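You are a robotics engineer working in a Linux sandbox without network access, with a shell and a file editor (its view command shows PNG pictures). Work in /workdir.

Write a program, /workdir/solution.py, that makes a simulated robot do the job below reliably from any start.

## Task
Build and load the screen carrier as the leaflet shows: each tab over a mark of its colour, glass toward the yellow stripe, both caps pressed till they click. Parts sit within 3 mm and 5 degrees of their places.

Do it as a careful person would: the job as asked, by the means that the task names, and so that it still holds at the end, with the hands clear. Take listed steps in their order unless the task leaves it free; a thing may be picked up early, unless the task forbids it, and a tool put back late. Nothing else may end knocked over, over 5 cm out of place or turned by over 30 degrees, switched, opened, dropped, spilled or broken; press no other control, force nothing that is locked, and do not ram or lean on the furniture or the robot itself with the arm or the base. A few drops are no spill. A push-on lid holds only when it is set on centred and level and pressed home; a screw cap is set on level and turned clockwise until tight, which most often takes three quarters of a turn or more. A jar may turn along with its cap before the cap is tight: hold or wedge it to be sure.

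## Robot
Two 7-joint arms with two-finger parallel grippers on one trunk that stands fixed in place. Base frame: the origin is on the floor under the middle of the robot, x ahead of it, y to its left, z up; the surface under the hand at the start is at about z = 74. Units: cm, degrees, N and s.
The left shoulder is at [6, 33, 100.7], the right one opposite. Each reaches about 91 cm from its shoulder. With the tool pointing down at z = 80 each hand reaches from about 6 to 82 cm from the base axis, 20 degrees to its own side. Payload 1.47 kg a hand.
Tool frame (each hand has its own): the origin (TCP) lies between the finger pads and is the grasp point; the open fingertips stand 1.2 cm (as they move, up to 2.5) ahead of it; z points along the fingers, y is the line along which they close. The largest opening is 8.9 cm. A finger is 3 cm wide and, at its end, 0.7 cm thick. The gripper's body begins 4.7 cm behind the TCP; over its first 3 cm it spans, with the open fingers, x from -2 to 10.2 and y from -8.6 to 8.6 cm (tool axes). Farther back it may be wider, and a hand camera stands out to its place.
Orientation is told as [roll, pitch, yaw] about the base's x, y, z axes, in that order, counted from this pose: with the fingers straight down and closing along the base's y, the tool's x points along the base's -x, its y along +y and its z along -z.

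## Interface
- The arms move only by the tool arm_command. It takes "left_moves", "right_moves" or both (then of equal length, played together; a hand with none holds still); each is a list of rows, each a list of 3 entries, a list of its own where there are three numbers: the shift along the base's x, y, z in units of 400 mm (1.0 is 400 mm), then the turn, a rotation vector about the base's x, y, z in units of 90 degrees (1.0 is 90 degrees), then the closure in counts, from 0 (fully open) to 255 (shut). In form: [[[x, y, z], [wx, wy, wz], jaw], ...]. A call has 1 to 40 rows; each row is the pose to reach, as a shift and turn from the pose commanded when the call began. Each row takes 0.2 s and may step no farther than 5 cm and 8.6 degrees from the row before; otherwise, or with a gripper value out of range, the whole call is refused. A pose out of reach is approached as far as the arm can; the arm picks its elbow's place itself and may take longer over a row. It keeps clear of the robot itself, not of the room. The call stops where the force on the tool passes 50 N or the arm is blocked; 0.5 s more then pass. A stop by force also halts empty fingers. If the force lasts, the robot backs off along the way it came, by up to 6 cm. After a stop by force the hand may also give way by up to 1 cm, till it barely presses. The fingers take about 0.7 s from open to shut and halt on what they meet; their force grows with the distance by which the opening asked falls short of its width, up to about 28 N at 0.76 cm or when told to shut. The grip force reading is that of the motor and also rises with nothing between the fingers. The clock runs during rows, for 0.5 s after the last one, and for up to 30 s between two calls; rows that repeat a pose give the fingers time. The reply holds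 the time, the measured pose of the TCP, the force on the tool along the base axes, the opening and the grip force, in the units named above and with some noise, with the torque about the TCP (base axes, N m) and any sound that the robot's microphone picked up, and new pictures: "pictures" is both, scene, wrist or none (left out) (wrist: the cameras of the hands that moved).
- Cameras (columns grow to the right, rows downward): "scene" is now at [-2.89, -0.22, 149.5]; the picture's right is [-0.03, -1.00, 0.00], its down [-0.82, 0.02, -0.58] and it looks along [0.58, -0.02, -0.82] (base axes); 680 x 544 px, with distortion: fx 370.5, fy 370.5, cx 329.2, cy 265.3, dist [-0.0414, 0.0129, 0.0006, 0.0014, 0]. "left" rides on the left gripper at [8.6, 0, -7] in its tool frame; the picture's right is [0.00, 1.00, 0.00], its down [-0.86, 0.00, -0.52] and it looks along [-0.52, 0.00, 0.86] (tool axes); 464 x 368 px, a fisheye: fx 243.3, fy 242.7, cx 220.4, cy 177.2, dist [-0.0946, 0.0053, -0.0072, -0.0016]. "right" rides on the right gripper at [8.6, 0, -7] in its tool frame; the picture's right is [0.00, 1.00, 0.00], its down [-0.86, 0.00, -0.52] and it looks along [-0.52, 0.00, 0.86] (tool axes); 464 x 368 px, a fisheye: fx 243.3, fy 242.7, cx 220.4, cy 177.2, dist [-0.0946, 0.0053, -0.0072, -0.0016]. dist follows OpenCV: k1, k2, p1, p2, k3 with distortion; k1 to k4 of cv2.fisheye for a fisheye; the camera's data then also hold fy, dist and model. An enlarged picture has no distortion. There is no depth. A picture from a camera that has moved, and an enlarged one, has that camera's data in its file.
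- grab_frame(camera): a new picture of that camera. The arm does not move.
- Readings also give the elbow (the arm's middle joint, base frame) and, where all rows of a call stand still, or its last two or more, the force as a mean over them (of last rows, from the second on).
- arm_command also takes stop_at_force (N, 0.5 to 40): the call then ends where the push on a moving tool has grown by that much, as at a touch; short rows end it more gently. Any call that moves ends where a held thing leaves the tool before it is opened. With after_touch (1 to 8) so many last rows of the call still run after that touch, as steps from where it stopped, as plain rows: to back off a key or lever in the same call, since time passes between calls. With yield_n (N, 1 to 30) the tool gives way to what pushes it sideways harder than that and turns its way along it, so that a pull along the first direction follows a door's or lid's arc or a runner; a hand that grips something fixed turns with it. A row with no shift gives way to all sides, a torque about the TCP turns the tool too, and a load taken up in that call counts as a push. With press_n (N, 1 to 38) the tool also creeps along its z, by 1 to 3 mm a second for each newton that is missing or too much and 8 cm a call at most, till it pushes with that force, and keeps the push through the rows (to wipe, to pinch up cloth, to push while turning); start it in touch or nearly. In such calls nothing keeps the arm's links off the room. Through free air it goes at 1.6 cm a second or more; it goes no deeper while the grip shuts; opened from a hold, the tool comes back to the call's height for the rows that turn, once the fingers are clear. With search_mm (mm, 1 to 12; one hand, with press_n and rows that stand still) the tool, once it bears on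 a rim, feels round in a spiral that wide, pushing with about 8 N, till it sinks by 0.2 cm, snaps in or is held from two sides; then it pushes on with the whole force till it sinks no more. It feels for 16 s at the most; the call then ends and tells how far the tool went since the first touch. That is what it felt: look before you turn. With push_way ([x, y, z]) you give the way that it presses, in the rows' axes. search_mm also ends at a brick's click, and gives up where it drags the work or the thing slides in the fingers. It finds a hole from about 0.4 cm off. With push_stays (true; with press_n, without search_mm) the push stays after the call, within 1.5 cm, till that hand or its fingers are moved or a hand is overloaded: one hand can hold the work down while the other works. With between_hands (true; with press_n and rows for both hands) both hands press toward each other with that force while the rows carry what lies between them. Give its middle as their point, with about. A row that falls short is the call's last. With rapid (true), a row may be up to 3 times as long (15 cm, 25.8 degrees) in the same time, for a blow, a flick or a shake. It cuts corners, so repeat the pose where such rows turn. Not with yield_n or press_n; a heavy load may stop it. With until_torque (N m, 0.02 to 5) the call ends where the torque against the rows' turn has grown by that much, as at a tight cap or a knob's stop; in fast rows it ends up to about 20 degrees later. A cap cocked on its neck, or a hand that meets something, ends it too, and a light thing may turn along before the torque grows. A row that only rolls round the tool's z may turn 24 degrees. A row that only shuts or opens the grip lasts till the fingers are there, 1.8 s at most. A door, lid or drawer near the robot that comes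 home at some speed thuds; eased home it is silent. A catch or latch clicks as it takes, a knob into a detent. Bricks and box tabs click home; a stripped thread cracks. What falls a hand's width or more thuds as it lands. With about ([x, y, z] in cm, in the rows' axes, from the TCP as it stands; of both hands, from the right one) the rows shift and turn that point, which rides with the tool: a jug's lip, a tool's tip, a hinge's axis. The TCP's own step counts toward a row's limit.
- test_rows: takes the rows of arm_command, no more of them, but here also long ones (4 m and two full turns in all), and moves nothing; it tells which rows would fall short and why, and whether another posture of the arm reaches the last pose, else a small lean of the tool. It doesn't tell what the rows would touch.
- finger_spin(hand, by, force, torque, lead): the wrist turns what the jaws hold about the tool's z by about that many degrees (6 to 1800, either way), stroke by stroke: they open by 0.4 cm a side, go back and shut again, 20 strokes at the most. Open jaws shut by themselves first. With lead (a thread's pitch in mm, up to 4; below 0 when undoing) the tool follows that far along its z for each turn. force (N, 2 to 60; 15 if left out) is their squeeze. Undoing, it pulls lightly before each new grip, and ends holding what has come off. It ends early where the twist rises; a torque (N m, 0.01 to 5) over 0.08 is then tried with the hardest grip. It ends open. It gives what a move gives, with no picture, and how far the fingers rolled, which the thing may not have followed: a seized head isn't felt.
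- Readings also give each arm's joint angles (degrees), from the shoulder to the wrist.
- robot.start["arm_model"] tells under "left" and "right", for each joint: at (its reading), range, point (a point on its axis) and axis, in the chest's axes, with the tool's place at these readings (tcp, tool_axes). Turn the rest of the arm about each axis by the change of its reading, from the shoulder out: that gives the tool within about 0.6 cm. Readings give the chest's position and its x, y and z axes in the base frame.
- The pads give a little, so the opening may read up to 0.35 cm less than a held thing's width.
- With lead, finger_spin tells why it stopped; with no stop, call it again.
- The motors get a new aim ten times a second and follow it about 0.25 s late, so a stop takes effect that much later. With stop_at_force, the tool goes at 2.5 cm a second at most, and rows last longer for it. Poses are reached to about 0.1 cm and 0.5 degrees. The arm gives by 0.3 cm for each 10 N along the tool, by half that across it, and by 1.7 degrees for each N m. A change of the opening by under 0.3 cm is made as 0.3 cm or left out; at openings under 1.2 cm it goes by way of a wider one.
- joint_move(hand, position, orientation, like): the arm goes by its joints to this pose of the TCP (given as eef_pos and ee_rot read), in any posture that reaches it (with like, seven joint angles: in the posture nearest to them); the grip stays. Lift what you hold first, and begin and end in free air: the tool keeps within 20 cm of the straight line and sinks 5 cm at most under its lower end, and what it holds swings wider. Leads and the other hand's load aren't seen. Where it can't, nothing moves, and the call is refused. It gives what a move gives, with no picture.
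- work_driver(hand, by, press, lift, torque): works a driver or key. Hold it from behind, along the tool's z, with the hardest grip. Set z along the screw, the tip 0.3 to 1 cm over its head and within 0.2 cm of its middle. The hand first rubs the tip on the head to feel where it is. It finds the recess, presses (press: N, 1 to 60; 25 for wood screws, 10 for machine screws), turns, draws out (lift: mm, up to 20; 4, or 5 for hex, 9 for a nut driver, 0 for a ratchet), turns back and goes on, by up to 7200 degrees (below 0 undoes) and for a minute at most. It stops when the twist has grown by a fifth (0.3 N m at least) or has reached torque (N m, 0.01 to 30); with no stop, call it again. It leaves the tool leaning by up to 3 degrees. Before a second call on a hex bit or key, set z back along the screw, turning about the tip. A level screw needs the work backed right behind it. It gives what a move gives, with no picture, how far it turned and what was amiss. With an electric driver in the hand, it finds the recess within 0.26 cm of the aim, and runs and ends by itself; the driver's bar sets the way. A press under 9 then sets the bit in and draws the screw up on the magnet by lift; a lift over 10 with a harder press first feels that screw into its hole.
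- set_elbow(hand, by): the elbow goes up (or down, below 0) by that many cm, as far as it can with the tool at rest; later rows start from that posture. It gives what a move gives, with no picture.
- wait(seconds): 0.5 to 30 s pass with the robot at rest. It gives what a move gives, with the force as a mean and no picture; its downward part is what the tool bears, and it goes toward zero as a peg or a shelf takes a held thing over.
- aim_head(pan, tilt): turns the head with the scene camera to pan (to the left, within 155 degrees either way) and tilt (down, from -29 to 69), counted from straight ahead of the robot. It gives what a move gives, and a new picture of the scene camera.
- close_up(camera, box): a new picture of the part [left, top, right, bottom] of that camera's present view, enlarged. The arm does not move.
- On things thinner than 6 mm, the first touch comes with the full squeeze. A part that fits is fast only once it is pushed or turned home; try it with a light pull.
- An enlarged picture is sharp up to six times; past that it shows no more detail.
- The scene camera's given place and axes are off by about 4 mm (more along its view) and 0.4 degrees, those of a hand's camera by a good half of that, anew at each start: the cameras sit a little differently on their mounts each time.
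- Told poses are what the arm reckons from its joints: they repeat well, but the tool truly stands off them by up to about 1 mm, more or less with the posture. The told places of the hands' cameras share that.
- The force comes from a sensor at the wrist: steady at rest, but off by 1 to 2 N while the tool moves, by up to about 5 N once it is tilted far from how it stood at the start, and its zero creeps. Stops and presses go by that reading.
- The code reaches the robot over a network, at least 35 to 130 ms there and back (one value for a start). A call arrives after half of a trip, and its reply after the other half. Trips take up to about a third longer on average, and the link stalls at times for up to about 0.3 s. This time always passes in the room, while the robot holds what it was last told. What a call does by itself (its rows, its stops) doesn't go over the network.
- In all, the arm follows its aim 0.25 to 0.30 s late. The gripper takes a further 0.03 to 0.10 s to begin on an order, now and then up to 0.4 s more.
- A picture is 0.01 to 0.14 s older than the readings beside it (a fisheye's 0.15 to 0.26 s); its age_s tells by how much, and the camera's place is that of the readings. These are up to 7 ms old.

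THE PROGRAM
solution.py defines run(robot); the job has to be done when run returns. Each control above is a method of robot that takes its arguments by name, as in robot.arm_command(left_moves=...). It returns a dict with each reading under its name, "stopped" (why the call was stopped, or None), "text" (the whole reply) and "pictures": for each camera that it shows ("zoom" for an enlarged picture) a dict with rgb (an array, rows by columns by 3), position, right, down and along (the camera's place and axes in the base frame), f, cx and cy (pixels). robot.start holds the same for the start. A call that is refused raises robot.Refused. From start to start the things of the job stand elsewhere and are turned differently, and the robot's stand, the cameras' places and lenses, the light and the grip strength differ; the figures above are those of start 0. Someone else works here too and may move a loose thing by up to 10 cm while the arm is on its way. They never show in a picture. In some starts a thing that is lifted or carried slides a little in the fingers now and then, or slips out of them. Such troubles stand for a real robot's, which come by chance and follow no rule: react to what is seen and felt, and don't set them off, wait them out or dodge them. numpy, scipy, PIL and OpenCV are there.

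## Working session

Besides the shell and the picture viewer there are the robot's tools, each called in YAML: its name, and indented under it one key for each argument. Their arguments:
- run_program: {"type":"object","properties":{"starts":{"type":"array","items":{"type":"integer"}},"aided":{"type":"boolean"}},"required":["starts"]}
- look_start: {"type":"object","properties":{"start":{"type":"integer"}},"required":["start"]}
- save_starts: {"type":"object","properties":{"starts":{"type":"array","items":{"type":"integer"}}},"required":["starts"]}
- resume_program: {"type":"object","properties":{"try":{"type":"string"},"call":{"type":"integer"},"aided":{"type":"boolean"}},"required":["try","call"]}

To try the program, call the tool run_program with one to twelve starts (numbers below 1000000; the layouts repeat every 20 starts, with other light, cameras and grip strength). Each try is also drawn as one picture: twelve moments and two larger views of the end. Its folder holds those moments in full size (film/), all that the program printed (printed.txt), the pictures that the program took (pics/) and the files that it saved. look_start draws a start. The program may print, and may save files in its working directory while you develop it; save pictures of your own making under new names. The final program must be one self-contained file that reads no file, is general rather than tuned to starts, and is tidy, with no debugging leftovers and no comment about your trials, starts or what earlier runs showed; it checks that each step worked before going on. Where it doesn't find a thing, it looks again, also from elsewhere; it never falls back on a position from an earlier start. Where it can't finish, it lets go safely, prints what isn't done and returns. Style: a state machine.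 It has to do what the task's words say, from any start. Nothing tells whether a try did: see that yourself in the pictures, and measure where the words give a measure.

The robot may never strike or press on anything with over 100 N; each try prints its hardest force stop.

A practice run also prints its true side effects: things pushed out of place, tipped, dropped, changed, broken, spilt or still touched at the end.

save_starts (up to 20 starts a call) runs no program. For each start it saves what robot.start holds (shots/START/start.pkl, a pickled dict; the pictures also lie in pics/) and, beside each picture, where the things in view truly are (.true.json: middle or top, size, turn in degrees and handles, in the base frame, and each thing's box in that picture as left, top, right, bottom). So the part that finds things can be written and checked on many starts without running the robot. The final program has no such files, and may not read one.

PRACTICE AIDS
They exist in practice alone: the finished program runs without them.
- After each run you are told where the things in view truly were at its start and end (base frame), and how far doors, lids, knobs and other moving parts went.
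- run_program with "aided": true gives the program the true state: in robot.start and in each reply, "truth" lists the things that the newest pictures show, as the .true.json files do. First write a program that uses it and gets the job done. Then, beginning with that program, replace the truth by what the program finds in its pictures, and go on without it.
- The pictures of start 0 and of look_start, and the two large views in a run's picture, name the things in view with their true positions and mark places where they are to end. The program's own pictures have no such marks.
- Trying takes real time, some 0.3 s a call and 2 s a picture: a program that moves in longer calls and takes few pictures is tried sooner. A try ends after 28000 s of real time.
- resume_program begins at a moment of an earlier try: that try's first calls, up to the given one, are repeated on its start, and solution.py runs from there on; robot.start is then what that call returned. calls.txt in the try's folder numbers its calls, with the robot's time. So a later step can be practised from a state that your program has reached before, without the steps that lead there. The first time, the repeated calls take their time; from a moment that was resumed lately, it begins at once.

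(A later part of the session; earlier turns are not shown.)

```bash
cd /workdir && cat src/a_geometry.py src/b_vision.py
```

```text
"""Builds and loads the screen carrier: panels, rails, screens, keeper bar, caps.

Lengths are in cm and angles in degrees. A pose is a 4 x 4 matrix in the robot's base frame.
A part's own frame has x along the part, y across it and its origin in the middle of its top.
The carrier's frame lies on the table under the base's middle, with x away from the stripe.
"""
import copy
import itertools
import re
from collections import Counter
from contextlib import suppress
from dataclasses import dataclass, field, replace
from functools import cache, cached_property

import cv2
import numpy as np
from scipy import ndimage
from scipy.optimize import linear_sum_assignment
from scipy.spatial.transform import Rotation

TABLE = 74.0
DOWN = np.diag([-1.0, 1.0, -1.0, 1.0])


class Trouble(Exception):
    """A step did not work, and the job cannot go on from here."""


class Dropped(Exception):
    """The part has left the fingers."""


# ---------------------------------------------------------------- poses

def frame(x=0.0, y=0.0, z=0.0, yaw=0.0, pitch=0.0, roll=0.0):
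    pose = np.eye(4)
    pose[:3, :3] = Rotation.from_euler("xyz", [roll, pitch, yaw], degrees=True).as_matrix()
    pose[:3, 3] = x, y, z
    return pose


def unframe(pose):
    """The six numbers from which frame() makes this pose."""
    roll, pitch, yaw = Rotation.from_matrix(pose[:3, :3]).as_euler("xyz", degrees=True)
    return np.array([*pose[:3, 3], yaw, pitch, roll])


def stacked(turns, places):
    """Many poses at once."""
    poses = np.tile(np.eye(4), (len(turns), 1, 1))
    poses[:, :3, :3], poses[:, :3, 3] = turns, places
    return poses


def inverse(pose):
    return np.linalg.inv(pose)


def carry(pose, points):
    """The points, moved by the pose; by each pose, if there are several."""
    return turned(pose, points) + (pose[:3, 3] if pose.ndim == 2 else pose[..., None, :3, 3])


def turned(pose, vectors):
    return np.asarray(vectors, float) @ np.swapaxes(pose[..., :3, :3], -1, -2).copy()


def shifted(pose, by):
    return frame(*by) @ pose


def distance(one, other):
    """Between two poses, seen from above."""
    return np.linalg.norm((one - other)[:2, 3])


def raised(pose, height):
    return shifted(pose, (0.0, 0.0, height))


def levelled(pose, height):
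    return frame(*pose[:2, 3], height, heading(pose))


def heading(pose):
    return np.degrees(np.arctan2(pose[1, 0], pose[0, 0]))


def halfway(one, other):
    turn = Rotation.from_matrix([one[:3, :3], other[:3, :3]]).mean().as_matrix()
    return stacked([turn], (one + other)[:3, 3] / 2)[0]


def glide(start, end, pace, rounds=0):
    """Even steps of a tool from one pose to the other, with so many more full turns on the way.

    It turns about the vertical where it points down at both ends, else about its own axis.
    """
    axis = np.array([0.0, 0.0, -1.0]) if max(start[2, 2], end[2, 2]) < -0.7 else start[:3, 2]
    turn, shift = Rotation.from_matrix(end[:3, :3] @ start[:3, :3].T), (end - start)[:3, 3]
    swing = unit(np.cross(axis, turn.apply(axis))) * np.arccos(np.clip(axis @ turn.apply(axis), -1, 1))
    twist = (Rotation.from_rotvec(-swing) * turn).as_rotvec() + 2 * np.pi * rounds * axis
    count = int(np.ceil(max(0.5, norm(shift) / pace, np.degrees(np.hypot(norm(swing), norm(twist))) / 8.0)))
    shares = np.arange(1, count + 1)[:, None] / count
    turns = (Rotation.from_rotvec(shares * swing) * Rotation.from_rotvec(shares * twist)).as_matrix()
    return list(stacked(turns @ start[:3, :3], start[:3, 3] + shares * shift))


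def dot(one, other):
    return np.einsum("...i,...i", one, other)


def norm(vector):
    return np.sqrt(dot(vector, vector))


def unit(vector):
    vector = np.asarray(vector, float)
    return vector / np.maximum(norm(vector), 1e-9)[..., None]


def wrap(angle):
    return (angle + 180.0) % 360.0 - 180.0


def direction(angle):
    return np.array([np.cos(np.radians(angle)), np.sin(np.radians(angle)), 0.0])


def bearing(vector):
    return np.degrees(np.arctan2(vector[1], vector[0]))


# ---------------------------------------------------------------- pictures

HUES = {"red": (358, 9), "orange": (18, 10), "yellow": (49, 13), "green": (136, 30),
        "blue": (219, 14), "purple": (269, 20)}
CONTRASTS = {"red": (1, -0.6, -0.4), "orange": (1, 0, -0.9), "yellow": (0.5, 0.5, -0.7),
             "green": (-0.7, 1, -0.3), "blue": (-0.7, 0, 1), "purple": (0.3, -1, 0.8),
             "black": (-1, -1, -1), "white": (1, 1, 1), "plain": (1, 1, 1), "grey": (0, 0, 0), "any": (0, 0, 0)}


def ramp(values, low, high):
    return np.clip((values - low) / (high - low), 0.0, 1.0)


def lookup(image, pixels):
    """The image's values at these fractional pixels (an array of rows of pixels)."""
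    pixels = pixels.astype(np.float32)
    return cv2.remap(image, pixels[..., 0], pixels[..., 1], cv2.INTER_LINEAR,
                     borderMode=cv2.BORDER_REPLICATE)


def pierce(eye, rays, pose, low, high):
    """How far from the eye each ray enters the box; infinite if it misses."""
    start, rays = carry(inverse(pose), eye), rays @ pose[:3, :3] + 1e-9
    near, far = (low - start) / rays, (high - start) / rays
    enter, leave = np.minimum(near, far).max(-1), np.maximum(near, far).min(-1)
    return np.where((enter < leave) & (leave > 0), enter, np.inf)


class Picture:
    """A fisheye or undistorted picture, with the camera's pose and the boxes that block its view."""

    def __init__(self, data, correction=np.eye(4)):
        self.rgb = data["rgb"].astype(np.float32)
        self.focal = np.array([data["f"], data.get("fy", data["f"])])
        self.centre = np.array([data["cx"], data["cy"]])
        self.fisheye = data["dist"] if data.get("model") == "fisheye" else None
        told = np.eye(4)
        told[:3] = np.array([data[key] for key in ("right", "down", "along", "position")]).T
        self.pose = told @ correction
        self.blockers = []
        self.tints = {}

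    def behind(self, boxes):
        """The same picture, with these further boxes known to block the view."""
        picture = copy.copy(self)
        picture.blockers = self.blockers + boxes
        return picture

    def project(self, points, pose=None):
        x, y, z = np.moveaxis(carry(inverse(self.pose if pose is None else pose), points), -1, 0)
        radius = np.sqrt(x * x + y * y) + 1e-9
        scale = 1 / np.maximum(z, 1e-3) if self.fisheye is None else self.bent(np.arctan2(radius, z)) / radius
        return np.stack([x * scale * self.focal[0] + self.centre[0], y * scale * self.focal[1] + self.centre[1]], -1)

    def bent(self, angle):
        return angle * np.polyval([*self.fisheye[::-1], 1.0], angle * angle)

    def rays(self, pixels):
        flat = (pixels - self.centre) / self.focal
        radius, angles = np.linalg.norm(flat, axis=-1, keepdims=True), np.linspace(0.0, 1.1, 200)
        angle = np.arctan(radius) if self.fisheye is None else np.interp(radius, self.bent(angles), angles)
        return np.concatenate([unit(flat) * np.sin(angle), np.cos(angle)], axis=-1) @ self.pose[:3, :3].T

    def sees(self, points):
        eye, pixels = self.pose[:3, 3], self.project(points)
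        rays, depth = unit(points - eye), np.linalg.norm(points - eye, axis=-1)
        seen = np.all((pixels > 3) & (pixels < np.array(self.rgb.shape[1::-1]) - 4), axis=-1)
        if self.fisheye is not None:
            seen &= rays @ self.pose[:3, 2] > np.cos(np.radians(54.0))
        for blocker in self.blockers:
            seen &= pierce(eye, rays, *blocker) > depth - 0.3
        return seen

    def tint(self, name):
        """For each pixel, from 0 to 1, how much it has of this colour."""
        if name not in self.tints:
            smooth = cv2.GaussianBlur(self.rgb, (0, 0), 0.8)
            hue, saturation, value = cv2.split(cv2.cvtColor(smooth / 255, cv2.COLOR_RGB2HSV))
            if name in HUES:
                middle, width = HUES[name]
                tint = (ramp(np.abs(wrap(hue - middle)), 1.6 * width, width)
                        * ramp(saturation, 0.28, 0.42) * ramp(saturation * value, 0.04, 0.08))
            elif name == "plain":
                tint = ramp(sum(map(self.tint, ("table", *HUES))), 1.0, 0.0)
            elif name == "black":
                tint = self.tint("dim") * self.tint("plain")
            else:
                tint = self.neutral_tint(name, smooth + 1, (saturation < 0.35) & (value > 0.25))
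            self.tints[name] = tint.astype(np.float32)
        return self.tints[name]

    @staticmethod
    def neutral_tint(name, rgb, pale):
        """Greys are told apart by how their brightness and blueness differ from the table's."""
        logs = np.log(rgb)
        bright = logs.mean(-1)
        blue = cv2.GaussianBlur(logs[..., 2] - logs[..., :2].mean(-1), (0, 0), 1.0)
        table = pale & (blue < np.percentile(blue[pale], 15) + 0.04)
        blue = blue - np.median(blue[table])
        table = pale & (np.abs(blue) < 0.05)
        level = np.median(bright[table])
        table &= bright > level - 0.55
        nearby = cv2.GaussianBlur(np.float32(table), (0, 0), 25) + 1e-3
        bright = bright - level - cv2.GaussianBlur(np.float32(table * (bright - level)), (0, 0), 25) / nearby
        return {"table": ramp(np.abs(blue), 0.11, 0.06) * ramp(np.abs(bright + 0.1), 0.45, 0.3),
                "grey": ramp(np.abs(blue - 0.2), 0.13, 0.08) * ramp(np.abs(bright + 0.15), 0.55, 0.4),
                "white": ramp(bright, 0.07, 0.17),
                "dim": ramp(bright, -0.15, -0.4),
                "dark": ramp(bright, -0.4, -0.65)}[name]


def stitched(zooms):
    """One picture from enlarged parts of the same view."""
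    focal = zooms[0]["f"]
    spans = [(-np.array([zoom["cx"], zoom["cy"]]) * focal / zoom["f"],
              np.array(zoom["rgb"].shape[1::-1]) * focal / zoom["f"]) for zoom in zooms]
    first = np.min([corner for corner, _ in spans], axis=0)
    width, height = (np.max([corner + size for corner, size in spans], axis=0) - first).astype(int)
    rgb = np.zeros((height, width, 3), np.uint8)
    for zoom, (corner, _) in zip(zooms, spans):
        placement = np.c_[np.eye(2) * focal / zoom["f"], corner - first]
        cv2.warpAffine(zoom["rgb"], placement, (width, height), rgb, borderMode=cv2.BORDER_TRANSPARENT)
    return Picture({**zooms[0], "rgb": rgb, "cx": -first[0], "cy": -first[1]})


# ---------------------------------------------------------------- searching by colour

def patch(tint, weight, xs, ys, zs):
    """Points that should show this colour (weight over 0) or should not (under 0)."""
    points = np.array(list(itertools.product(*map(np.atleast_1d, (xs, ys, zs)))), float)
    return tint, weight / len(points), points


def search(picture, patches, centre, reach, headings, cell, count=1, apart=(2.0, 2.0), least=0.35):
    """The level poses near the centre at which the patches agree best with the picture.

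    Returns up to count pairs of a score (1 is full agreement) and a pose, the best first.
    """
    margin = int(max(np.linalg.norm(points[:, :2], axis=1).max() for *_, points in patches) / cell) + 2
    nx, ny = (np.broadcast_to(reach, 2) / cell).astype(int)
    grid = np.stack(np.meshgrid(np.arange(-nx - margin, nx + margin + 1),
                                np.arange(-ny - margin, ny + margin + 1), [0], indexing="ij"), -1)
    grid = grid[:, :, 0] * cell + centre
    layers = {}
    for height in {point[2] for *_, points in patches for point in points}:
        plane = grid + (0, 0, height)
        pixels, seen = picture.project(plane), picture.sees(plane)
        for tint in {tint for tint, _, points in patches if height in points[:, 2]}:
            layer = np.float32((2 * lookup(picture.tint(tint), pixels) - 1) * seen)
            layers[tint, height] = cv2.GaussianBlur(layer, (0, 0), 0.6)
    best = np.full((2 * nx + 1, 2 * ny + 1), -np.inf, np.float32)
    turns = np.zeros_like(best)
    for yaw in headings:
        score = np.zeros_like(best)
        for tint, weight, points in patches:
            total = np.zeros_like(best)
            cells = np.round(carry(frame(yaw=yaw), points)[:, :2] / cell).astype(int) + margin
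            for (i, j), height in zip(cells, points[:, 2]):
                total += layers[tint, height][i:i + 2 * nx + 1, j:j + 2 * ny + 1]
            score += weight * total
        turns[score > best] = yaw
        best = np.maximum(best, score)
    best = best / sum(abs(weight) * len(points) for _, weight, points in patches)
    best += 0.05 * cv2.GaussianBlur(best, (0, 0), 2.0)
    places, found = grid[margin:-margin, margin:-margin], []
    while len(found) < count and best.max() > least:
        peak = np.unravel_index(best.argmax(), best.shape)
        found.append((float(best[peak]), frame(*places[peak], turns[peak])))
        best[np.all(np.abs(carry(inverse(found[-1][1]), places)[..., :2]) < apart, axis=-1)] = -np.inf
    return found


def along_lines(picture, pose, length, width, turns):
    """The level pose, turned so that its x lies along the long lines that the picture shows round it."""
    grid = np.stack(np.meshgrid(np.arange(-length / 2, length / 2, 0.4),
                                np.arange(-width / 2, width / 2, 0.05), [0.0]), -1)[:, :, 0]

    def sharpness(turn):
        points = carry(pose @ frame(yaw=turn), grid)
        steps = np.diff(lookup(picture.rgb, picture.project(points)).sum(-1), axis=0)
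        return np.sum(np.mean(steps * picture.sees(points)[1:], axis=1) ** 2)

    return pose @ frame(yaw=max(turns, key=sharpness))


# ---------------------------------------------------------------- fitting edges

def edge(start, end, contrast, wall=True, spacing=0.4, normal=(0, 0, 1)):
    """Samples of an edge that has its face on the left, seen against the face's normal.

    Each row holds a point, the edge's direction, the way out of the face, the normal, the colour by
    which the face differs from what lies beyond, and whether a wall falls away from the edge.
    """
    start, end = np.array(start, float), np.array(end, float)
    count = max(2, int(np.linalg.norm(end - start) / spacing))
    along = unit(end - start)
    rest = [*along, *unit(np.cross(along, normal)), *normal, *unit(CONTRASTS[contrast]), wall]
    return np.array([[*(start + (end - start) * (k + 0.5) / count), *rest] for k in range(count)])


def outline(corners, contrast, **options):
    return np.vstack([edge(start, end, contrast, **options)
                      for start, end in zip(corners, [*corners[1:], corners[0]])])


def rectangle(x, y, z, length, width):
    return [(x + i * length / 2, y + j * width / 2, z) for i, j in ((-1, -1), (1, -1), (1, 1), (-1, 1))]


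def circle(x, y, z, radius, sides=12):
    return [np.array([x, y, z]) + direction(360 * k / sides) * radius * 1.015 for k in range(sides)]


def moved_edges(edges, pose):
    vectors = edges[:, 3:12].reshape(-1, 3, 3) @ pose[:3, :3].T
    return np.c_[carry(pose, edges[:, :3]), vectors.reshape(-1, 9), edges[:, 12:]]


@dataclass
class Matches:
    """Edge points of a model, and the lines in a picture on which they were found."""
    picture: Picture
    points: np.ndarray
    pixels: np.ndarray
    normals: np.ndarray
    expected: int

    def misses(self, pose, camera=None):
        return np.sum((self.picture.project(carry(pose, self.points), camera) - self.pixels)
                      * self.normals, axis=1)


def clean(edges, eye):
    """Which edge points have their face toward the eye, and no wall in sight to be taken for them."""
    sight = edges[:, :3] - eye
    return (dot(sight, edges[:, 9:12]) < 0) & (dot(sight, edges[:, 6:9]) * edges[:, 15] >= 0)


def match_edges(picture, edges, pose, reach):
    """Looks for each visible edge point within reach (cm) of where the pose puts it."""
    placed = moved_edges(edges, pose)
    usable = clean(placed, picture.pose[:3, 3]) & picture.sees(placed[:, :3])
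    edges, placed = edges[usable], placed[usable]
    if not len(edges):
        return Matches(picture, np.zeros((0, 3)), np.zeros((0, 2)), np.zeros((0, 2)), 0)
    pixels = picture.project(placed[:, :3])
    tangents = unit(picture.project(placed[:, :3] + 0.01 * placed[:, 3:6]) - pixels)
    normals = tangents[:, ::-1] * (1, -1)
    outward = picture.project(placed[:, :3] + 0.01 * placed[:, 6:9]) - pixels
    normals *= np.sign(np.sum(normals * outward, axis=1, keepdims=True))
    span = np.maximum(2.5, reach * picture.focal[0] / norm(placed[:, :3] - picture.pose[:3, 3]))[:, None]
    offsets = np.arange(-np.ceil(span.max()) - 2, np.ceil(span.max()) + 2.1, 0.5)
    lines = pixels[:, None] + offsets[:, None] * normals[:, None]
    profile = sum(lookup(picture.rgb, lines + k * tangents[:, None]) for k in (-1, 0, 1)) / 3
    slope = -2 * ndimage.gaussian_filter1d(profile, 1.5, axis=1, order=1)
    contrast = placed[:, None, 12:15]
    strength = np.where(contrast.any(axis=2), np.sum(slope * contrast, axis=2), np.linalg.norm(slope, axis=2))
    peaks = (strength == ndimage.maximum_filter1d(strength, 3, axis=1)) & (np.abs(offsets) <= span)
    merit = peaks * (strength > 2.5) * np.sqrt(np.abs(strength)) * np.exp(-(offsets / span) ** 2)
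    rows = np.flatnonzero(merit.max(axis=1) > 0)
    at = merit[rows].argmax(axis=1)
    before, top, after = (strength[rows, at + k] for k in (-1, 0, 1))
    found = offsets[at] + 0.25 * (after - before) / np.maximum(2 * top - before - after, 1e-6)
    return Matches(picture, edges[rows, :3], pixels[rows] + found[:, None] * normals[rows],
                   normals[rows], len(edges))


def adjust(misses, values, freedom, softness):
    """Robust least squares. freedom says how far each value may stray from zero."""
    freedom = np.array(freedom, float)
    free = np.flatnonzero(freedom)
    values = np.array(values, float)
    for _ in range(3):
        now = misses(values)
        slopes = np.array([(misses(values + 1e-3 * np.eye(len(values))[k]) - now) / 1e-3 for k in free]).T
        step = np.zeros(len(free))
        for _ in range(6):
            weighted = slopes.T / (1 + ((now + slopes @ step) / softness) ** 2) ** 2 / softness ** 2
            step = -np.linalg.solve(weighted @ slopes + np.diag(freedom[free] ** -2),
                                    weighted @ now + values[free] / freedom[free] ** 2)
        values[free] += step
    return values


@dataclass
class Fit:
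    pose: np.ndarray
    support: float      # the share of the visible edge points that were found in their places
    visible: int
    matches: list


def fit(pictures, edges, guess, freedom, reach=0.4):
    """Moves the pose until the edges lie on those of the pictures.

    freedom holds the leeway for x, y, z, yaw, pitch and roll in the thing's own frame.
    """
    def misses(values):
        return np.concatenate([each.misses(guess @ frame(*values)) for each in matches])

    values = np.zeros(6)
    for share in (1.0, 1.0, 0.5, 0.25, 0.1, 0.1):
        matches = [match_edges(picture, edges, guess @ frame(*values), reach * share) for picture in pictures]
        visible = sum(each.expected for each in matches)
        if len(misses(values)) < 8:
            return Fit(guess, 0.0, visible, matches)
        values = adjust(misses, values, freedom, max(0.8, 1.5 * np.percentile(np.abs(misses(values)), 75)))
    return Fit(guess @ frame(*values), np.sum(np.abs(misses(values)) < 1.0) / visible, visible, matches)


def hand_eye(views, guess):
    """The true pose of a level thing and the camera's correction, from its matches in several views.

    Returns None if the views do not agree.
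    """
    def misses(values):
        return np.concatenate([view.misses(guess @ frame(*values[6:]), view.picture.pose @ frame(*values[:6]))
                               for view in views])

    values = np.zeros(12)
    for softness in (5.0, 0.8):
        values = adjust(misses, values, (0.3, 0.3, 0.3, 0.35, 0.35, 0.35, 0.5, 0.5, 0, 3.0, 0, 0), softness)
    if np.percentile(np.abs(misses(values)), 80) > 1.0:
        return None
    return guess @ frame(*values[6:]), frame(*values[:6])
```

```bash
cd /workdir && cat src/b_volume.py src/c_parts.py
```

```text
# ---------------------------------------------------------------- bodies that may lie any way round

TINTS = [*HUES, "black", "plain", "grey", "white"]
LOOKALIKES = {"black": ["plain"], "plain": ["black", "grey", "white"],
              "grey": ["plain", "white", "black"], "white": ["plain", "grey"]}


def block(tint, xs, ys, zs):
    """A coloured box, from its extents along the three axes."""
    return tint, *np.array([xs, ys, zs], float).T


def buried(points, blocks):
    return np.any([np.all((points > low) & (points < high), axis=-1) for _, low, high in blocks], axis=0)


def faces(blocks):
    """The colour, centre, normal and two half sides of each face that is more than a line."""
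    for (tint, low, high), axis, side in itertools.product(blocks, range(3), (-1, 1)):
        out, first, second = np.roll(np.diag(high - low) / 2, -axis, axis=0)
        if min(first.sum(), second.sum()) > 0.06:
            yield tint, (low + high) / 2 + side * out, side * unit(out), first, side * second


def skin_of(blocks, spacing=0.35):
    """Samples of a body's surface. Each row holds a point, its normal, its area and its colour."""
    rows = []
    for tint, centre, normal, *sides in faces(blocks):
        counts = np.ceil(2 * np.linalg.norm(sides, axis=1) / spacing)
        shares = list(itertools.product(*((2 * np.arange(count) + 1) / count - 1 for count in counts)))
        points, area = centre + np.array(shares) @ sides, 4 * np.linalg.norm(np.cross(*sides)) / len(shares)
        rows += [[*point, *normal, area, TINTS.index(tint)] for point in points[~buried(points + 0.005 * normal, blocks)]]
    return np.array(rows)


def contour_of(blocks):
    """The edges of a body's faces, for fitting from any side."""
    rows = []
    for tint, centre, normal, *sides in faces(blocks):
        edges = outline(centre + np.array([(-1, -1), (1, -1), (1, 1), (-1, 1)]) @ sides, tint, normal=normal)
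        points, out = edges[:, :3], 0.005 * edges[:, 6:9]
        alike = [each for each in blocks if each[0] == tint]
        beneath, beyond = points + out - 0.05 * normal, points + out - 0.005 * normal
        edges[:, 15] = ~buried(beneath, blocks)
        rows.append(edges[~buried(points - out + 0.005 * normal, blocks) & ~buried(beyond, alike)])
    return np.vstack(rows)


def corners_of(boxes):
    return np.vstack([carry(pose, list(itertools.product(*zip(low, high)))) for pose, low, high in boxes])


def overlap(boxes, obstacles, margin=0.0):
    """How deep the boxes get into the obstacles and the margin round them, in all.

    Each is a pose with two corners. The boxes may have many poses each, and there is a sum for each of them.
    """
    total = np.zeros(boxes[0][0].shape[:-2])
    for (poses, low, high), (pose, other_low, other_high) in itertools.product(boxes, obstacles):
        local, half, other_half = inverse(pose) @ poses, (high - low) / 2, (other_high - other_low) / 2
        offset = carry(local, [low + half]).reshape(*total.shape, 3) - other_low - other_half
        near = np.all(np.abs(offset) < other_half + np.abs(local[..., :3, :3]) @ half + margin, axis=-1)
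        if near.any():
            turns = local[near][:, :3, :3]
            own = np.swapaxes(turns, 1, 2)
            crossed = [unit(np.cross(own, axis) + 1e-6) for axis in np.eye(3)]
            axes = np.concatenate([own, np.broadcast_to(np.eye(3), own.shape), *crossed], axis=1)
            gaps = np.abs(dot(axes, offset[near][:, None])) - np.abs(axes @ turns) @ half - np.abs(axes) @ other_half
            total[near] += np.maximum(0.0, margin - gaps.max(axis=1))
    return total


class Clues:
    """What a picture shows beyond the known blocks: for each colour, from -1 (not here) to 1 (here, and new)."""

    def __init__(self, picture, known):
        self.picture, self.eye = picture, picture.pose[:3, 3]
        size = picture.rgb.shape[1::-1]
        step = picture.focal[0] / 100
        rays = picture.rays(np.stack(np.meshgrid(*(np.arange(step / 2, side, step) for side in size)), -1))
        depths = np.array([pierce(self.eye, rays, pose, low, high) for pose, _, low, high in known])
        shown = np.array([tint for _, tint, _, _ in known])[depths.argmin(axis=0)]
        seen = picture.sees(self.eye + 20.0 * rays)

        def full(layer):
            return cv2.resize(np.float32(layer), size, interpolation=cv2.INTER_NEAREST)

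        self.depth = full(ndimage.minimum_filter(np.where(seen, depths.min(axis=0), 0.0), 2))
        self.gains = np.array([
            picture.tint(tint) * (2 - full(ndimage.maximum_filter(np.isin(shown, [tint, "any", *LOOKALIKES.get(tint, [])]), 5))) - 1
            for tint in TINTS])
        logs = cv2.GaussianBlur(np.log(picture.rgb + 25), (0, 0), 0.8)
        slopes = np.gradient(logs, axis=1) + 1j * np.gradient(logs, axis=0)
        grain = np.sum(slopes ** 2, axis=2) / (np.sum(np.abs(slopes) ** 2, axis=2) + 0.003)
        self.grain = ndimage.gaussian_filter(grain, 1.2)    # each edge's normal, with its angle doubled

    def find(self, points):
        """The points' pixels, their rows and columns, and whether they are in open view."""
        pixels = self.picture.project(points)
        cells = tuple(np.clip(pixels[..., 1 - k] + 0.5, 0, self.depth.shape[k] - 1).astype(int) for k in (0, 1))
        return pixels, cells, norm(points - self.eye) < self.depth[cells] + 0.8

    def gain(self, points, tints):
        _, cells, in_view = self.find(points)
        return self.gains[(tints, *cells)] * in_view

    def colours(self, poses, skin, strictness):
        """For each pose, the area of the skin that the picture bears out, less that which it denies."""
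        facing = np.maximum(0.0, dot(unit(carry(inverse(poses), [self.eye]) - skin[:, :3]), skin[:, 3:6]))
        gains = self.gain(carry(poses, skin[:, :3]), skin[:, 7].astype(int))
        return (np.maximum(-strictness, gains) * facing) @ skin[:, 6]

    def lines(self, poses, edges):
        """For each pose, the share of the edges that run along edges of the picture."""
        pixels, cells, in_view = self.find(carry(poses, edges[:, :3]))
        along = unit(self.picture.project(carry(poses, edges[:, :3] + 0.1 * edges[:, 3:6])) - pixels) @ (1, -1j)
        usable = clean(edges, carry(inverse(poses), [self.eye])) & in_view
        return np.mean(-(self.grain[cells] * along ** 2).real * usable, axis=1)


# ---------------------------------------------------------------- the things

SLOTS = np.linspace(-7.2, 7.2, 7)
SLOT_COLOURS = ["green"] * 3 + ["purple"] * 2 + ["red"] * 2
TAB_PLACES = {"green": 5.6, "purple": 3.0, "red": -5.0}
TAB_HEIGHTS = {"green": 1.3, "purple": 1.5, "red": 1.7}
HOLDER_SLOTS = np.linspace(-8.7, 8.7, 7)
PIN_SPACING = 9.4
GROOVE = 8.6
LEAFLET_LEAN = frame(pitch=35.0)
BASE_SIZE = np.array([22.8, 21.0, 1.6])


def box(x, y, low, high, length, width):
    return np.array([x - length / 2, y - width / 2, low]), np.array([x + length / 2, y + width / 2, high])


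def grips(offsets, tilts):
    return list(itertools.product(offsets, (0, 180), tilts))


@dataclass(eq=False)
class Kind:
    """The looks of a kind of part and the ways to handle it."""
    name: str
    size: tuple             # length, width and height of its body
    rest: float             # height of its top over the table, where it waits
    patches: list           # for searching by colour
    edges: np.ndarray       # for fitting, seen from above
    blocks: list            # its shape in colours, the most telling last, for finding it however it lies
    extras: list = field(default_factory=list)      # boxes of what stands out from the body
    depth: float = 0.0      # how far the fingers reach down past its top
    openings: tuple = ()    # of the fingers, to take it and to let it go
    entry: float = 0.0      # how far it slides into its seat
    grips: list = field(default_factory=list)       # offset along it, yaw and tilt of the hand
    turns: tuple = (0,)     # about its upright axis, that leave it the same
    least: float = 0.6      # score from which a search takes it for found

    @property
    def is_screen(self):
        return self in SCREENS.values()

    @property
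    def tab(self):
        """Where along a screen its tab stands."""
        return TAB_PLACES[self.name.split()[0]]

    @property
    def headings(self):
        """Those that a search has to try."""
        return [0] if self is CAP else range(0, 360 // len(self.turns), 2)

    @property
    def boxes(self):
        length, width, height = self.size
        return [box(0, 0, -height, 0, length, width)] * (height > 0) + self.extras

    @cached_property
    def skin(self):
        return skin_of(self.blocks)

    @cached_property
    def contour(self):
        return contour_of(self.blocks)


class Drum(Kind):
    """A round part with a hole in its bottom."""

    def rim(self, z, share=1.0):
        return circle(0.0, 0.0, z * self.size[2], share * self.size[0] / 2 - 0.015, 16)

    @cached_property
    def skin(self):
        samples = [(point, unit(point * (1, 1, 0))) for z in (-0.15, -0.38, -0.62, -0.85) for point in self.rim(z)]
        samples += [(point, (0, 0, 1 + 2 * z)) for z in (0, -1) for share in (0.55, 0.85) for point in self.rim(z, share)]
        return np.array([[*point, *normal, 0.15, TINTS.index(tint)]
                         for tint in ("plain", "white") for point, normal in samples])

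    @cached_property
    def contour(self):
        top, bottom = self.rim(0), self.rim(-1)
        sides = [outline([top[k - 1], bottom[k - 1], bottom[k], top[k]], "any", normal=unit(top[k - 1] + top[k]))
                 for k in range(len(top))]
        return np.vstack([outline(top, "any"), outline(bottom[::-1], "any", normal=(0, 0, -1)), *sides,
                          outline(self.rim(-1, 0.33), "white", wall=False, normal=(0, 0, -1))])


def base_kind():
    length, width, height = BASE_SIZE
    marks = [(colour, u, TAB_PLACES[colour]) for u, colour in zip(SLOTS, SLOT_COLOURS)]
    patches = [patch(colour, 1.0, u + np.array([-0.4, 0.4]), v + np.array([-1.1, 1.1]), height)
               for colour, u, v in marks]
    patches.append(patch("yellow", 2.0, -10.77, np.linspace(-7, 7, 6), height))
    edges = [outline(rectangle(u, v, height, 1.6, 3.2), colour, wall=False) for colour, u, v in marks]
    edges.append(edge((-10.28, -7.2, height), (-10.28, 7.2, height), "yellow", wall=False))
    edges.append(outline(rectangle(0, 0, height, length, width), "black", spacing=0.7))
    blocks = [("black", *box(0, 0, 0, height, length, width)), ("yellow", *box(-10.77, 0, 1, height + 0.01, 1.0, 14.4)),
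              *((colour, *box(u, v, 1, height + 0.01, 1.6, 3.2)) for colour, u, v in marks)]
    return Kind("base", (length, width, 0.0), 0.0, patches, np.vstack(edges), blocks,
                [box(0, 0, 0, height, length, width)])


def panel_kind():
    mouths = [(-10.1, -8.7), *((u - 0.455, u + 0.455) for u in SLOTS), (8.7, 10.1)]
    edges = [edge((-10.6, -0.55, 0), (10.6, -0.55, 0), "blue"),
             edge((10.6, -0.5, 0), (10.6, 0.25, 0), "blue", spacing=0.15),
             edge((-10.6, 0.25, 0), (-10.6, -0.5, 0), "blue", spacing=0.15)]
    for low, high in mouths:
        edges += [edge((low, -0.08, 0), (low, 0.28, 0), "blue", wall=False),
                  edge((high, 0.28, 0), (high, -0.08, 0), "blue", wall=False)]
    for (_, low), (high, _) in zip(mouths, mouths[1:]):
        edges.append(edge((high, 0.55, -0.45), (low, 0.55, -0.45), "blue"))
    ribs = np.linspace(-8.4, 8.4, 8)
    patches = [patch("blue", 2.0, np.linspace(-10.3, 10.3, 12), -0.3, (0.0, -2.0, -4.5)),
               patch("blue", 1.0, ribs, 0.3, 0.0),
               patch("blue", -1.0, (-11.3, 11.3), -0.2, 0.0),
               patch("blue", -1.0, ribs, (-1.1, 1.1), 0.0)]
    cuts = np.sort([-10.6, -9.85, -8.95, *(SLOTS - 0.2), *(SLOTS + 0.2), 8.95, 9.85, 10.6])
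    blocks = [block("blue", (-10.6, 10.6), (-0.55, -0.05), (-6.6, 0)),
              *(block("blue", rib, (-0.05, 0.55), (-5.5, -0.2)) for rib in cuts.reshape(-1, 2))]
    return Kind("side panel", (21.2, 1.1, 6.6), 7.1, patches, np.vstack(edges), blocks, depth=3.2,
                openings=(2.3, 2.1), entry=1.1, grips=grips((0.0, -2.5, 2.5, -4.5, 4.5), (0, 10, 20, 30)))


def rail_kind():
    edges = [outline(rectangle(0, 0, 0, 20.0, 0.81), "orange"),
             edge((10, -0.3, 0), (10, 0.3, 0), "orange", spacing=0.1),
             edge((-10, 0.3, 0), (-10, -0.3, 0), "orange", spacing=0.1)]
    along = np.linspace(-9.6, 9.6, 10)
    patches = [patch("orange", 2.0, along, 0.0, (0.0, -1.0, -2.0)),
               patch("orange", -1.0, (-10.6, 10.6), 0.0, 0.0),
               patch("orange", -1.0, along, (-0.9, 0.9), 0.0)]
    blocks = [block("plain", (-0.3, 0.3), (-0.3, 0.3), (0, 2.1)), block("orange", (-10, 10), (-0.4, 0.4), (-2.05, 0)),
              *(block("orange", foot, (-0.4, 0.4), (-3.5, -2.05)) for foot in ((-10, -8.92), (-8.28, 8.28), (8.92, 10)))]
    return Kind("cross rail", (20.0, 0.8, 3.5), 4.0, patches, np.vstack(edges), blocks,
                [box(0, 0, 0, 2.1, 0.9, 0.9)], depth=2.2, openings=(2.2, 1.7), entry=1.4,
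                grips=grips((1.0, 3.5, 5.5), (0, 10, 20, 30)), turns=(0, 180), least=0.55)


def screen_kind(colour):
    place, top = TAB_PLACES[colour], TAB_HEIGHTS[colour]
    corners = np.array([(place - 1.1, 0.19, 0.1), (place - 1.1, 0.19, top),
                        (place + 1.1, 0.19, top), (place + 1.1, 0.19, 0.1)])
    edges = [edge(*ends[::side], colour, wall=False, spacing=0.2, normal=(0, -side, 0))
             for ends in zip(corners[1:], corners) for side in (-1, 1)]
    patches = [patch(colour, 2.0, place + np.array([-0.7, 0.0, 0.7]), 0.2, (0.3, top - 0.4)),
               patch(colour, -1.0, place + np.array([-1.6, 1.6]), 0.2, (0.3, top - 0.4))]
    blocks = [block("black", (-8.2, 8.2), (-0.15, 0.15), (-7.4, 0)),
              block("plain", (-8.05, 8.05), (-0.16, -0.15), (-7.25, -0.15)),
              block("orange", (-7.25, 3.75), (-0.17, -0.16), (-2.85, -1.55)),
              block(colour, (place - 1.1, place + 1.1), (0.15, 0.19), (-1.25, top))]
    return Kind(f"{colour} screen", (16.4, 0.3, 7.4), 8.0, patches, np.vstack(edges), blocks,
                [box(place, 0.19, 0, top, 2.2, 0.1)], depth=1.7, openings=(1.5, 0.95), entry=5.5,
                grips=grips((0.0, -0.3, 0.3, -2.0, 2.0), (0, 10, 20)))


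def bar_kind():
    edges = [outline(rectangle(0, 0, 0, 22.0, 2.4), "any"),
             edge((11, -1, 0), (11, 1, 0), "any", spacing=0.2),
             edge((-11, 1, 0), (-11, -1, 0), "any", spacing=0.2)]
    edges += [outline(circle(x, 0, 0, 0.515)[::-1], "any", wall=False) for x in (-PIN_SPACING, PIN_SPACING)]
    along = np.linspace(-10.5, 10.5, 8)
    patches = [patch("grey", 3.0, along, (-0.7, 0.7), 0.0),
               patch("table", 1.0, along, (-2.4, 2.4), -0.5),
               patch("grey", -1.0, along, (-2.0, 2.0), -0.5),
               patch("grey", -0.7, (-11.8, 11.8), (-0.5, 0.5), -0.5)]
    blocks = [block("grey", (-11, 11), (-1.2, 1.2), (-1, 0))]
    return Kind("keeper bar", (22.0, 2.4, 1.0), 1.0, patches, np.vstack(edges), blocks, depth=0.88,
                openings=(4.0, 3.1), entry=2.1, grips=grips((-3.0,), (0, 10, 20, 30)), turns=(0, 180), least=0.75)


def cap_kind():
    def ring(tint, weight, radius, z):
        return tint, weight / 8, np.array(circle(0, 0, z, radius, 8))

    patches = [ring("white", 2.0, 0.6, 0.0), ring("white", -1.0, 1.6, 0.0), ring("table", 1.0, 2.4, -0.8)]
    return Drum("cap", (2.2, 2.2, 1.7), 1.7, patches, outline(circle(0, 0, -0.12, 1.085, 16), "white", wall=False),
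                [block("white", (-0.98, 0.98), (-0.98, 0.98), (-1.7, 0))], depth=1.55, openings=(4.0, 3.2), entry=1.1,
                grips=grips((0.0, -0.75, 0.75), (0, 15, 30, 40)), turns=range(0, 360, 15), least=0.88)


def holder_kind():
    """The screens' holder, with x along the screens. Its patches are those of a full one."""
    along = np.linspace(-7.5, 7.5, 5)
    patches = [patch("dark", 3.0, along, HOLDER_SLOTS, 7.8),
               patch("table", -1.0, (-8.6, 8.6), np.linspace(-10.3, 10.3, 5), 2.2),
               patch("table", -1.0, along, (-10.3, 10.3), 2.2),
               patch("dark", -1.0, (-9.4, 9.4), HOLDER_SLOTS, 7.8),
               patch("dark", -1.0, along, (-10.2, 10.2), 7.8),
               patch("table", 1.0, (-10.0, 10.0), np.linspace(-10, 10, 5), 0.0),
               patch("table", 1.0, along, (-11.8, 11.8), 0.0)]
    for colour, place in TAB_PLACES.items():
        tabs = [side * place + x for side in (-1, 1) for x in (-0.8, 0.8)]
        patches += [patch(colour, 5.0, tabs, HOLDER_SLOTS, 8.8),
                    patch(colour, -5.0, tabs, HOLDER_SLOTS + 1.45, 8.8)]
    return Kind("screen holder", (18.0, 21.5, 0.0), 0.0, patches,
                outline(rectangle(0, 0, 2.2, 18.0, 21.5), "any", spacing=0.7),
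                [("white", *box(0, 0, 0, 2.2, 18.0, 21.5))], [box(0, 0, 0, 2.2, 18.0, 21.5)])


def leaflet_kind():
    """The leaflet's board, told by the two large drawings at its foot. It leans back."""
    paper = (-18.0, -14.2, -5.8, -2.0, 2.0, 5.0, 15.5, 18.0)
    patches = [patch("dark", 2.0, 0.0, (-12.5, -11.0, -9.0, -7.5, 9.0, 10.5), (2.2, 4.0, 6.0)),
               patch("dark", -2.0, 0.0, paper, (2.2, 4.0, 6.0)),
               patch("table", -2.0, 0.0, paper, (0.6, 4.0, 6.0)),
               patch("table", 1.0, 0.0, paper, -1.5)]
    patches = [(tint, weight, carry(LEAFLET_LEAN, points).round(2)) for tint, weight, points in patches]
    return Kind("leaflet", (0.0, 42.0, 0.0), 0.0, patches, np.zeros((0, 16)),
                [("any", *box(6.5, 0, 0, 33.0, 10.0, 42.0))], [box(5.0, 0, 0, 33.0, 10.0, 42.0)])


def obstacle_kind(name, *blocks):
    """A thing that is only known as an obstacle; its first block encloses it."""
    return Kind(name, (0.0, 0.0, 0.0), 0.0, [], np.zeros((0, 16)), list(blocks), [blocks[0][1:]])


BASE, HOLDER, LEAFLET = base_kind(), holder_kind(), leaflet_kind()
RACK = obstacle_kind("rack", block("grey", (-11.3, 11.3), (-7.5, 7.5), (0.0, 1.5)))
GROUND = obstacle_kind("table", block("plain", (-200, 200), (-200, 200), (TABLE - 50, TABLE)),
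                       block("table", (38, 100), (-59, 59), (TABLE - 50, TABLE + 0.01)))
PANEL, RAIL, BAR, CAP = panel_kind(), rail_kind(), bar_kind(), cap_kind()
SCREENS = {colour: screen_kind(colour) for colour in TAB_PLACES}


@dataclass(eq=False)
class Part:
    """A part and its pose: in the robot's frame while it is loose, else in that of what bears it."""
    kind: Kind
    pose: np.ndarray


def boxes_of(parts, pose=np.eye(4)):
    return [(pose @ part.pose, *each) for part in parts for each in part.kind.boxes]


def blocks_of(parts):
    return [(part.pose, *each) for part in parts for each in part.kind.blocks]


def edges_of(parts):
    return np.vstack([moved_edges(part.kind.edges, part.pose) for part in parts])


def patches_of(parts):
    return [(tint, weight, carry(part.pose, points).round(2))
            for part in parts for tint, weight, points in part.kind.patches]


def screens_in_holder(picture, holder):
    """Reads each slot's colour and which way its screen faces from the tabs."""
    screens = []
    for slot, turn, kind in itertools.product(HOLDER_SLOTS, (0, 180), SCREENS.values()):
        pose = frame(0.0, slot, kind.rest, turn)
        tint, _, points = kind.patches[0]
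        share = lookup(picture.tint(tint), picture.project(carry(holder @ pose, points))[None]).mean()
        screens.append((share, Part(kind, pose)))
    best = [max(screens[k:k + 6], key=lambda pair: pair[0]) for k in range(0, len(screens), 6)]
    return [part for share, part in best if share > 0.25]


def leaflet_steps():
    """The parts in the leaflet's order, each with its pose in the finished carrier."""
    return ([Part(PANEL, frame(0, 8.35, 7.13, 180)), Part(PANEL, frame(0, -8.35, 7.13))]
            + [Part(RAIL, frame(u, 0, 9.3, 90)) for u in (PIN_SPACING, -PIN_SPACING)]
            + [Part(SCREENS[colour], frame(u, 0, 9.0, 90))
               for u, colour in zip(SLOTS[::-1], SLOT_COLOURS[::-1])]
            + [Part(BAR, frame(0, 0, 10.3))]
            + [Part(CAP, frame(u, 0, 12.0)) for u in (PIN_SPACING, -PIN_SPACING)])
```

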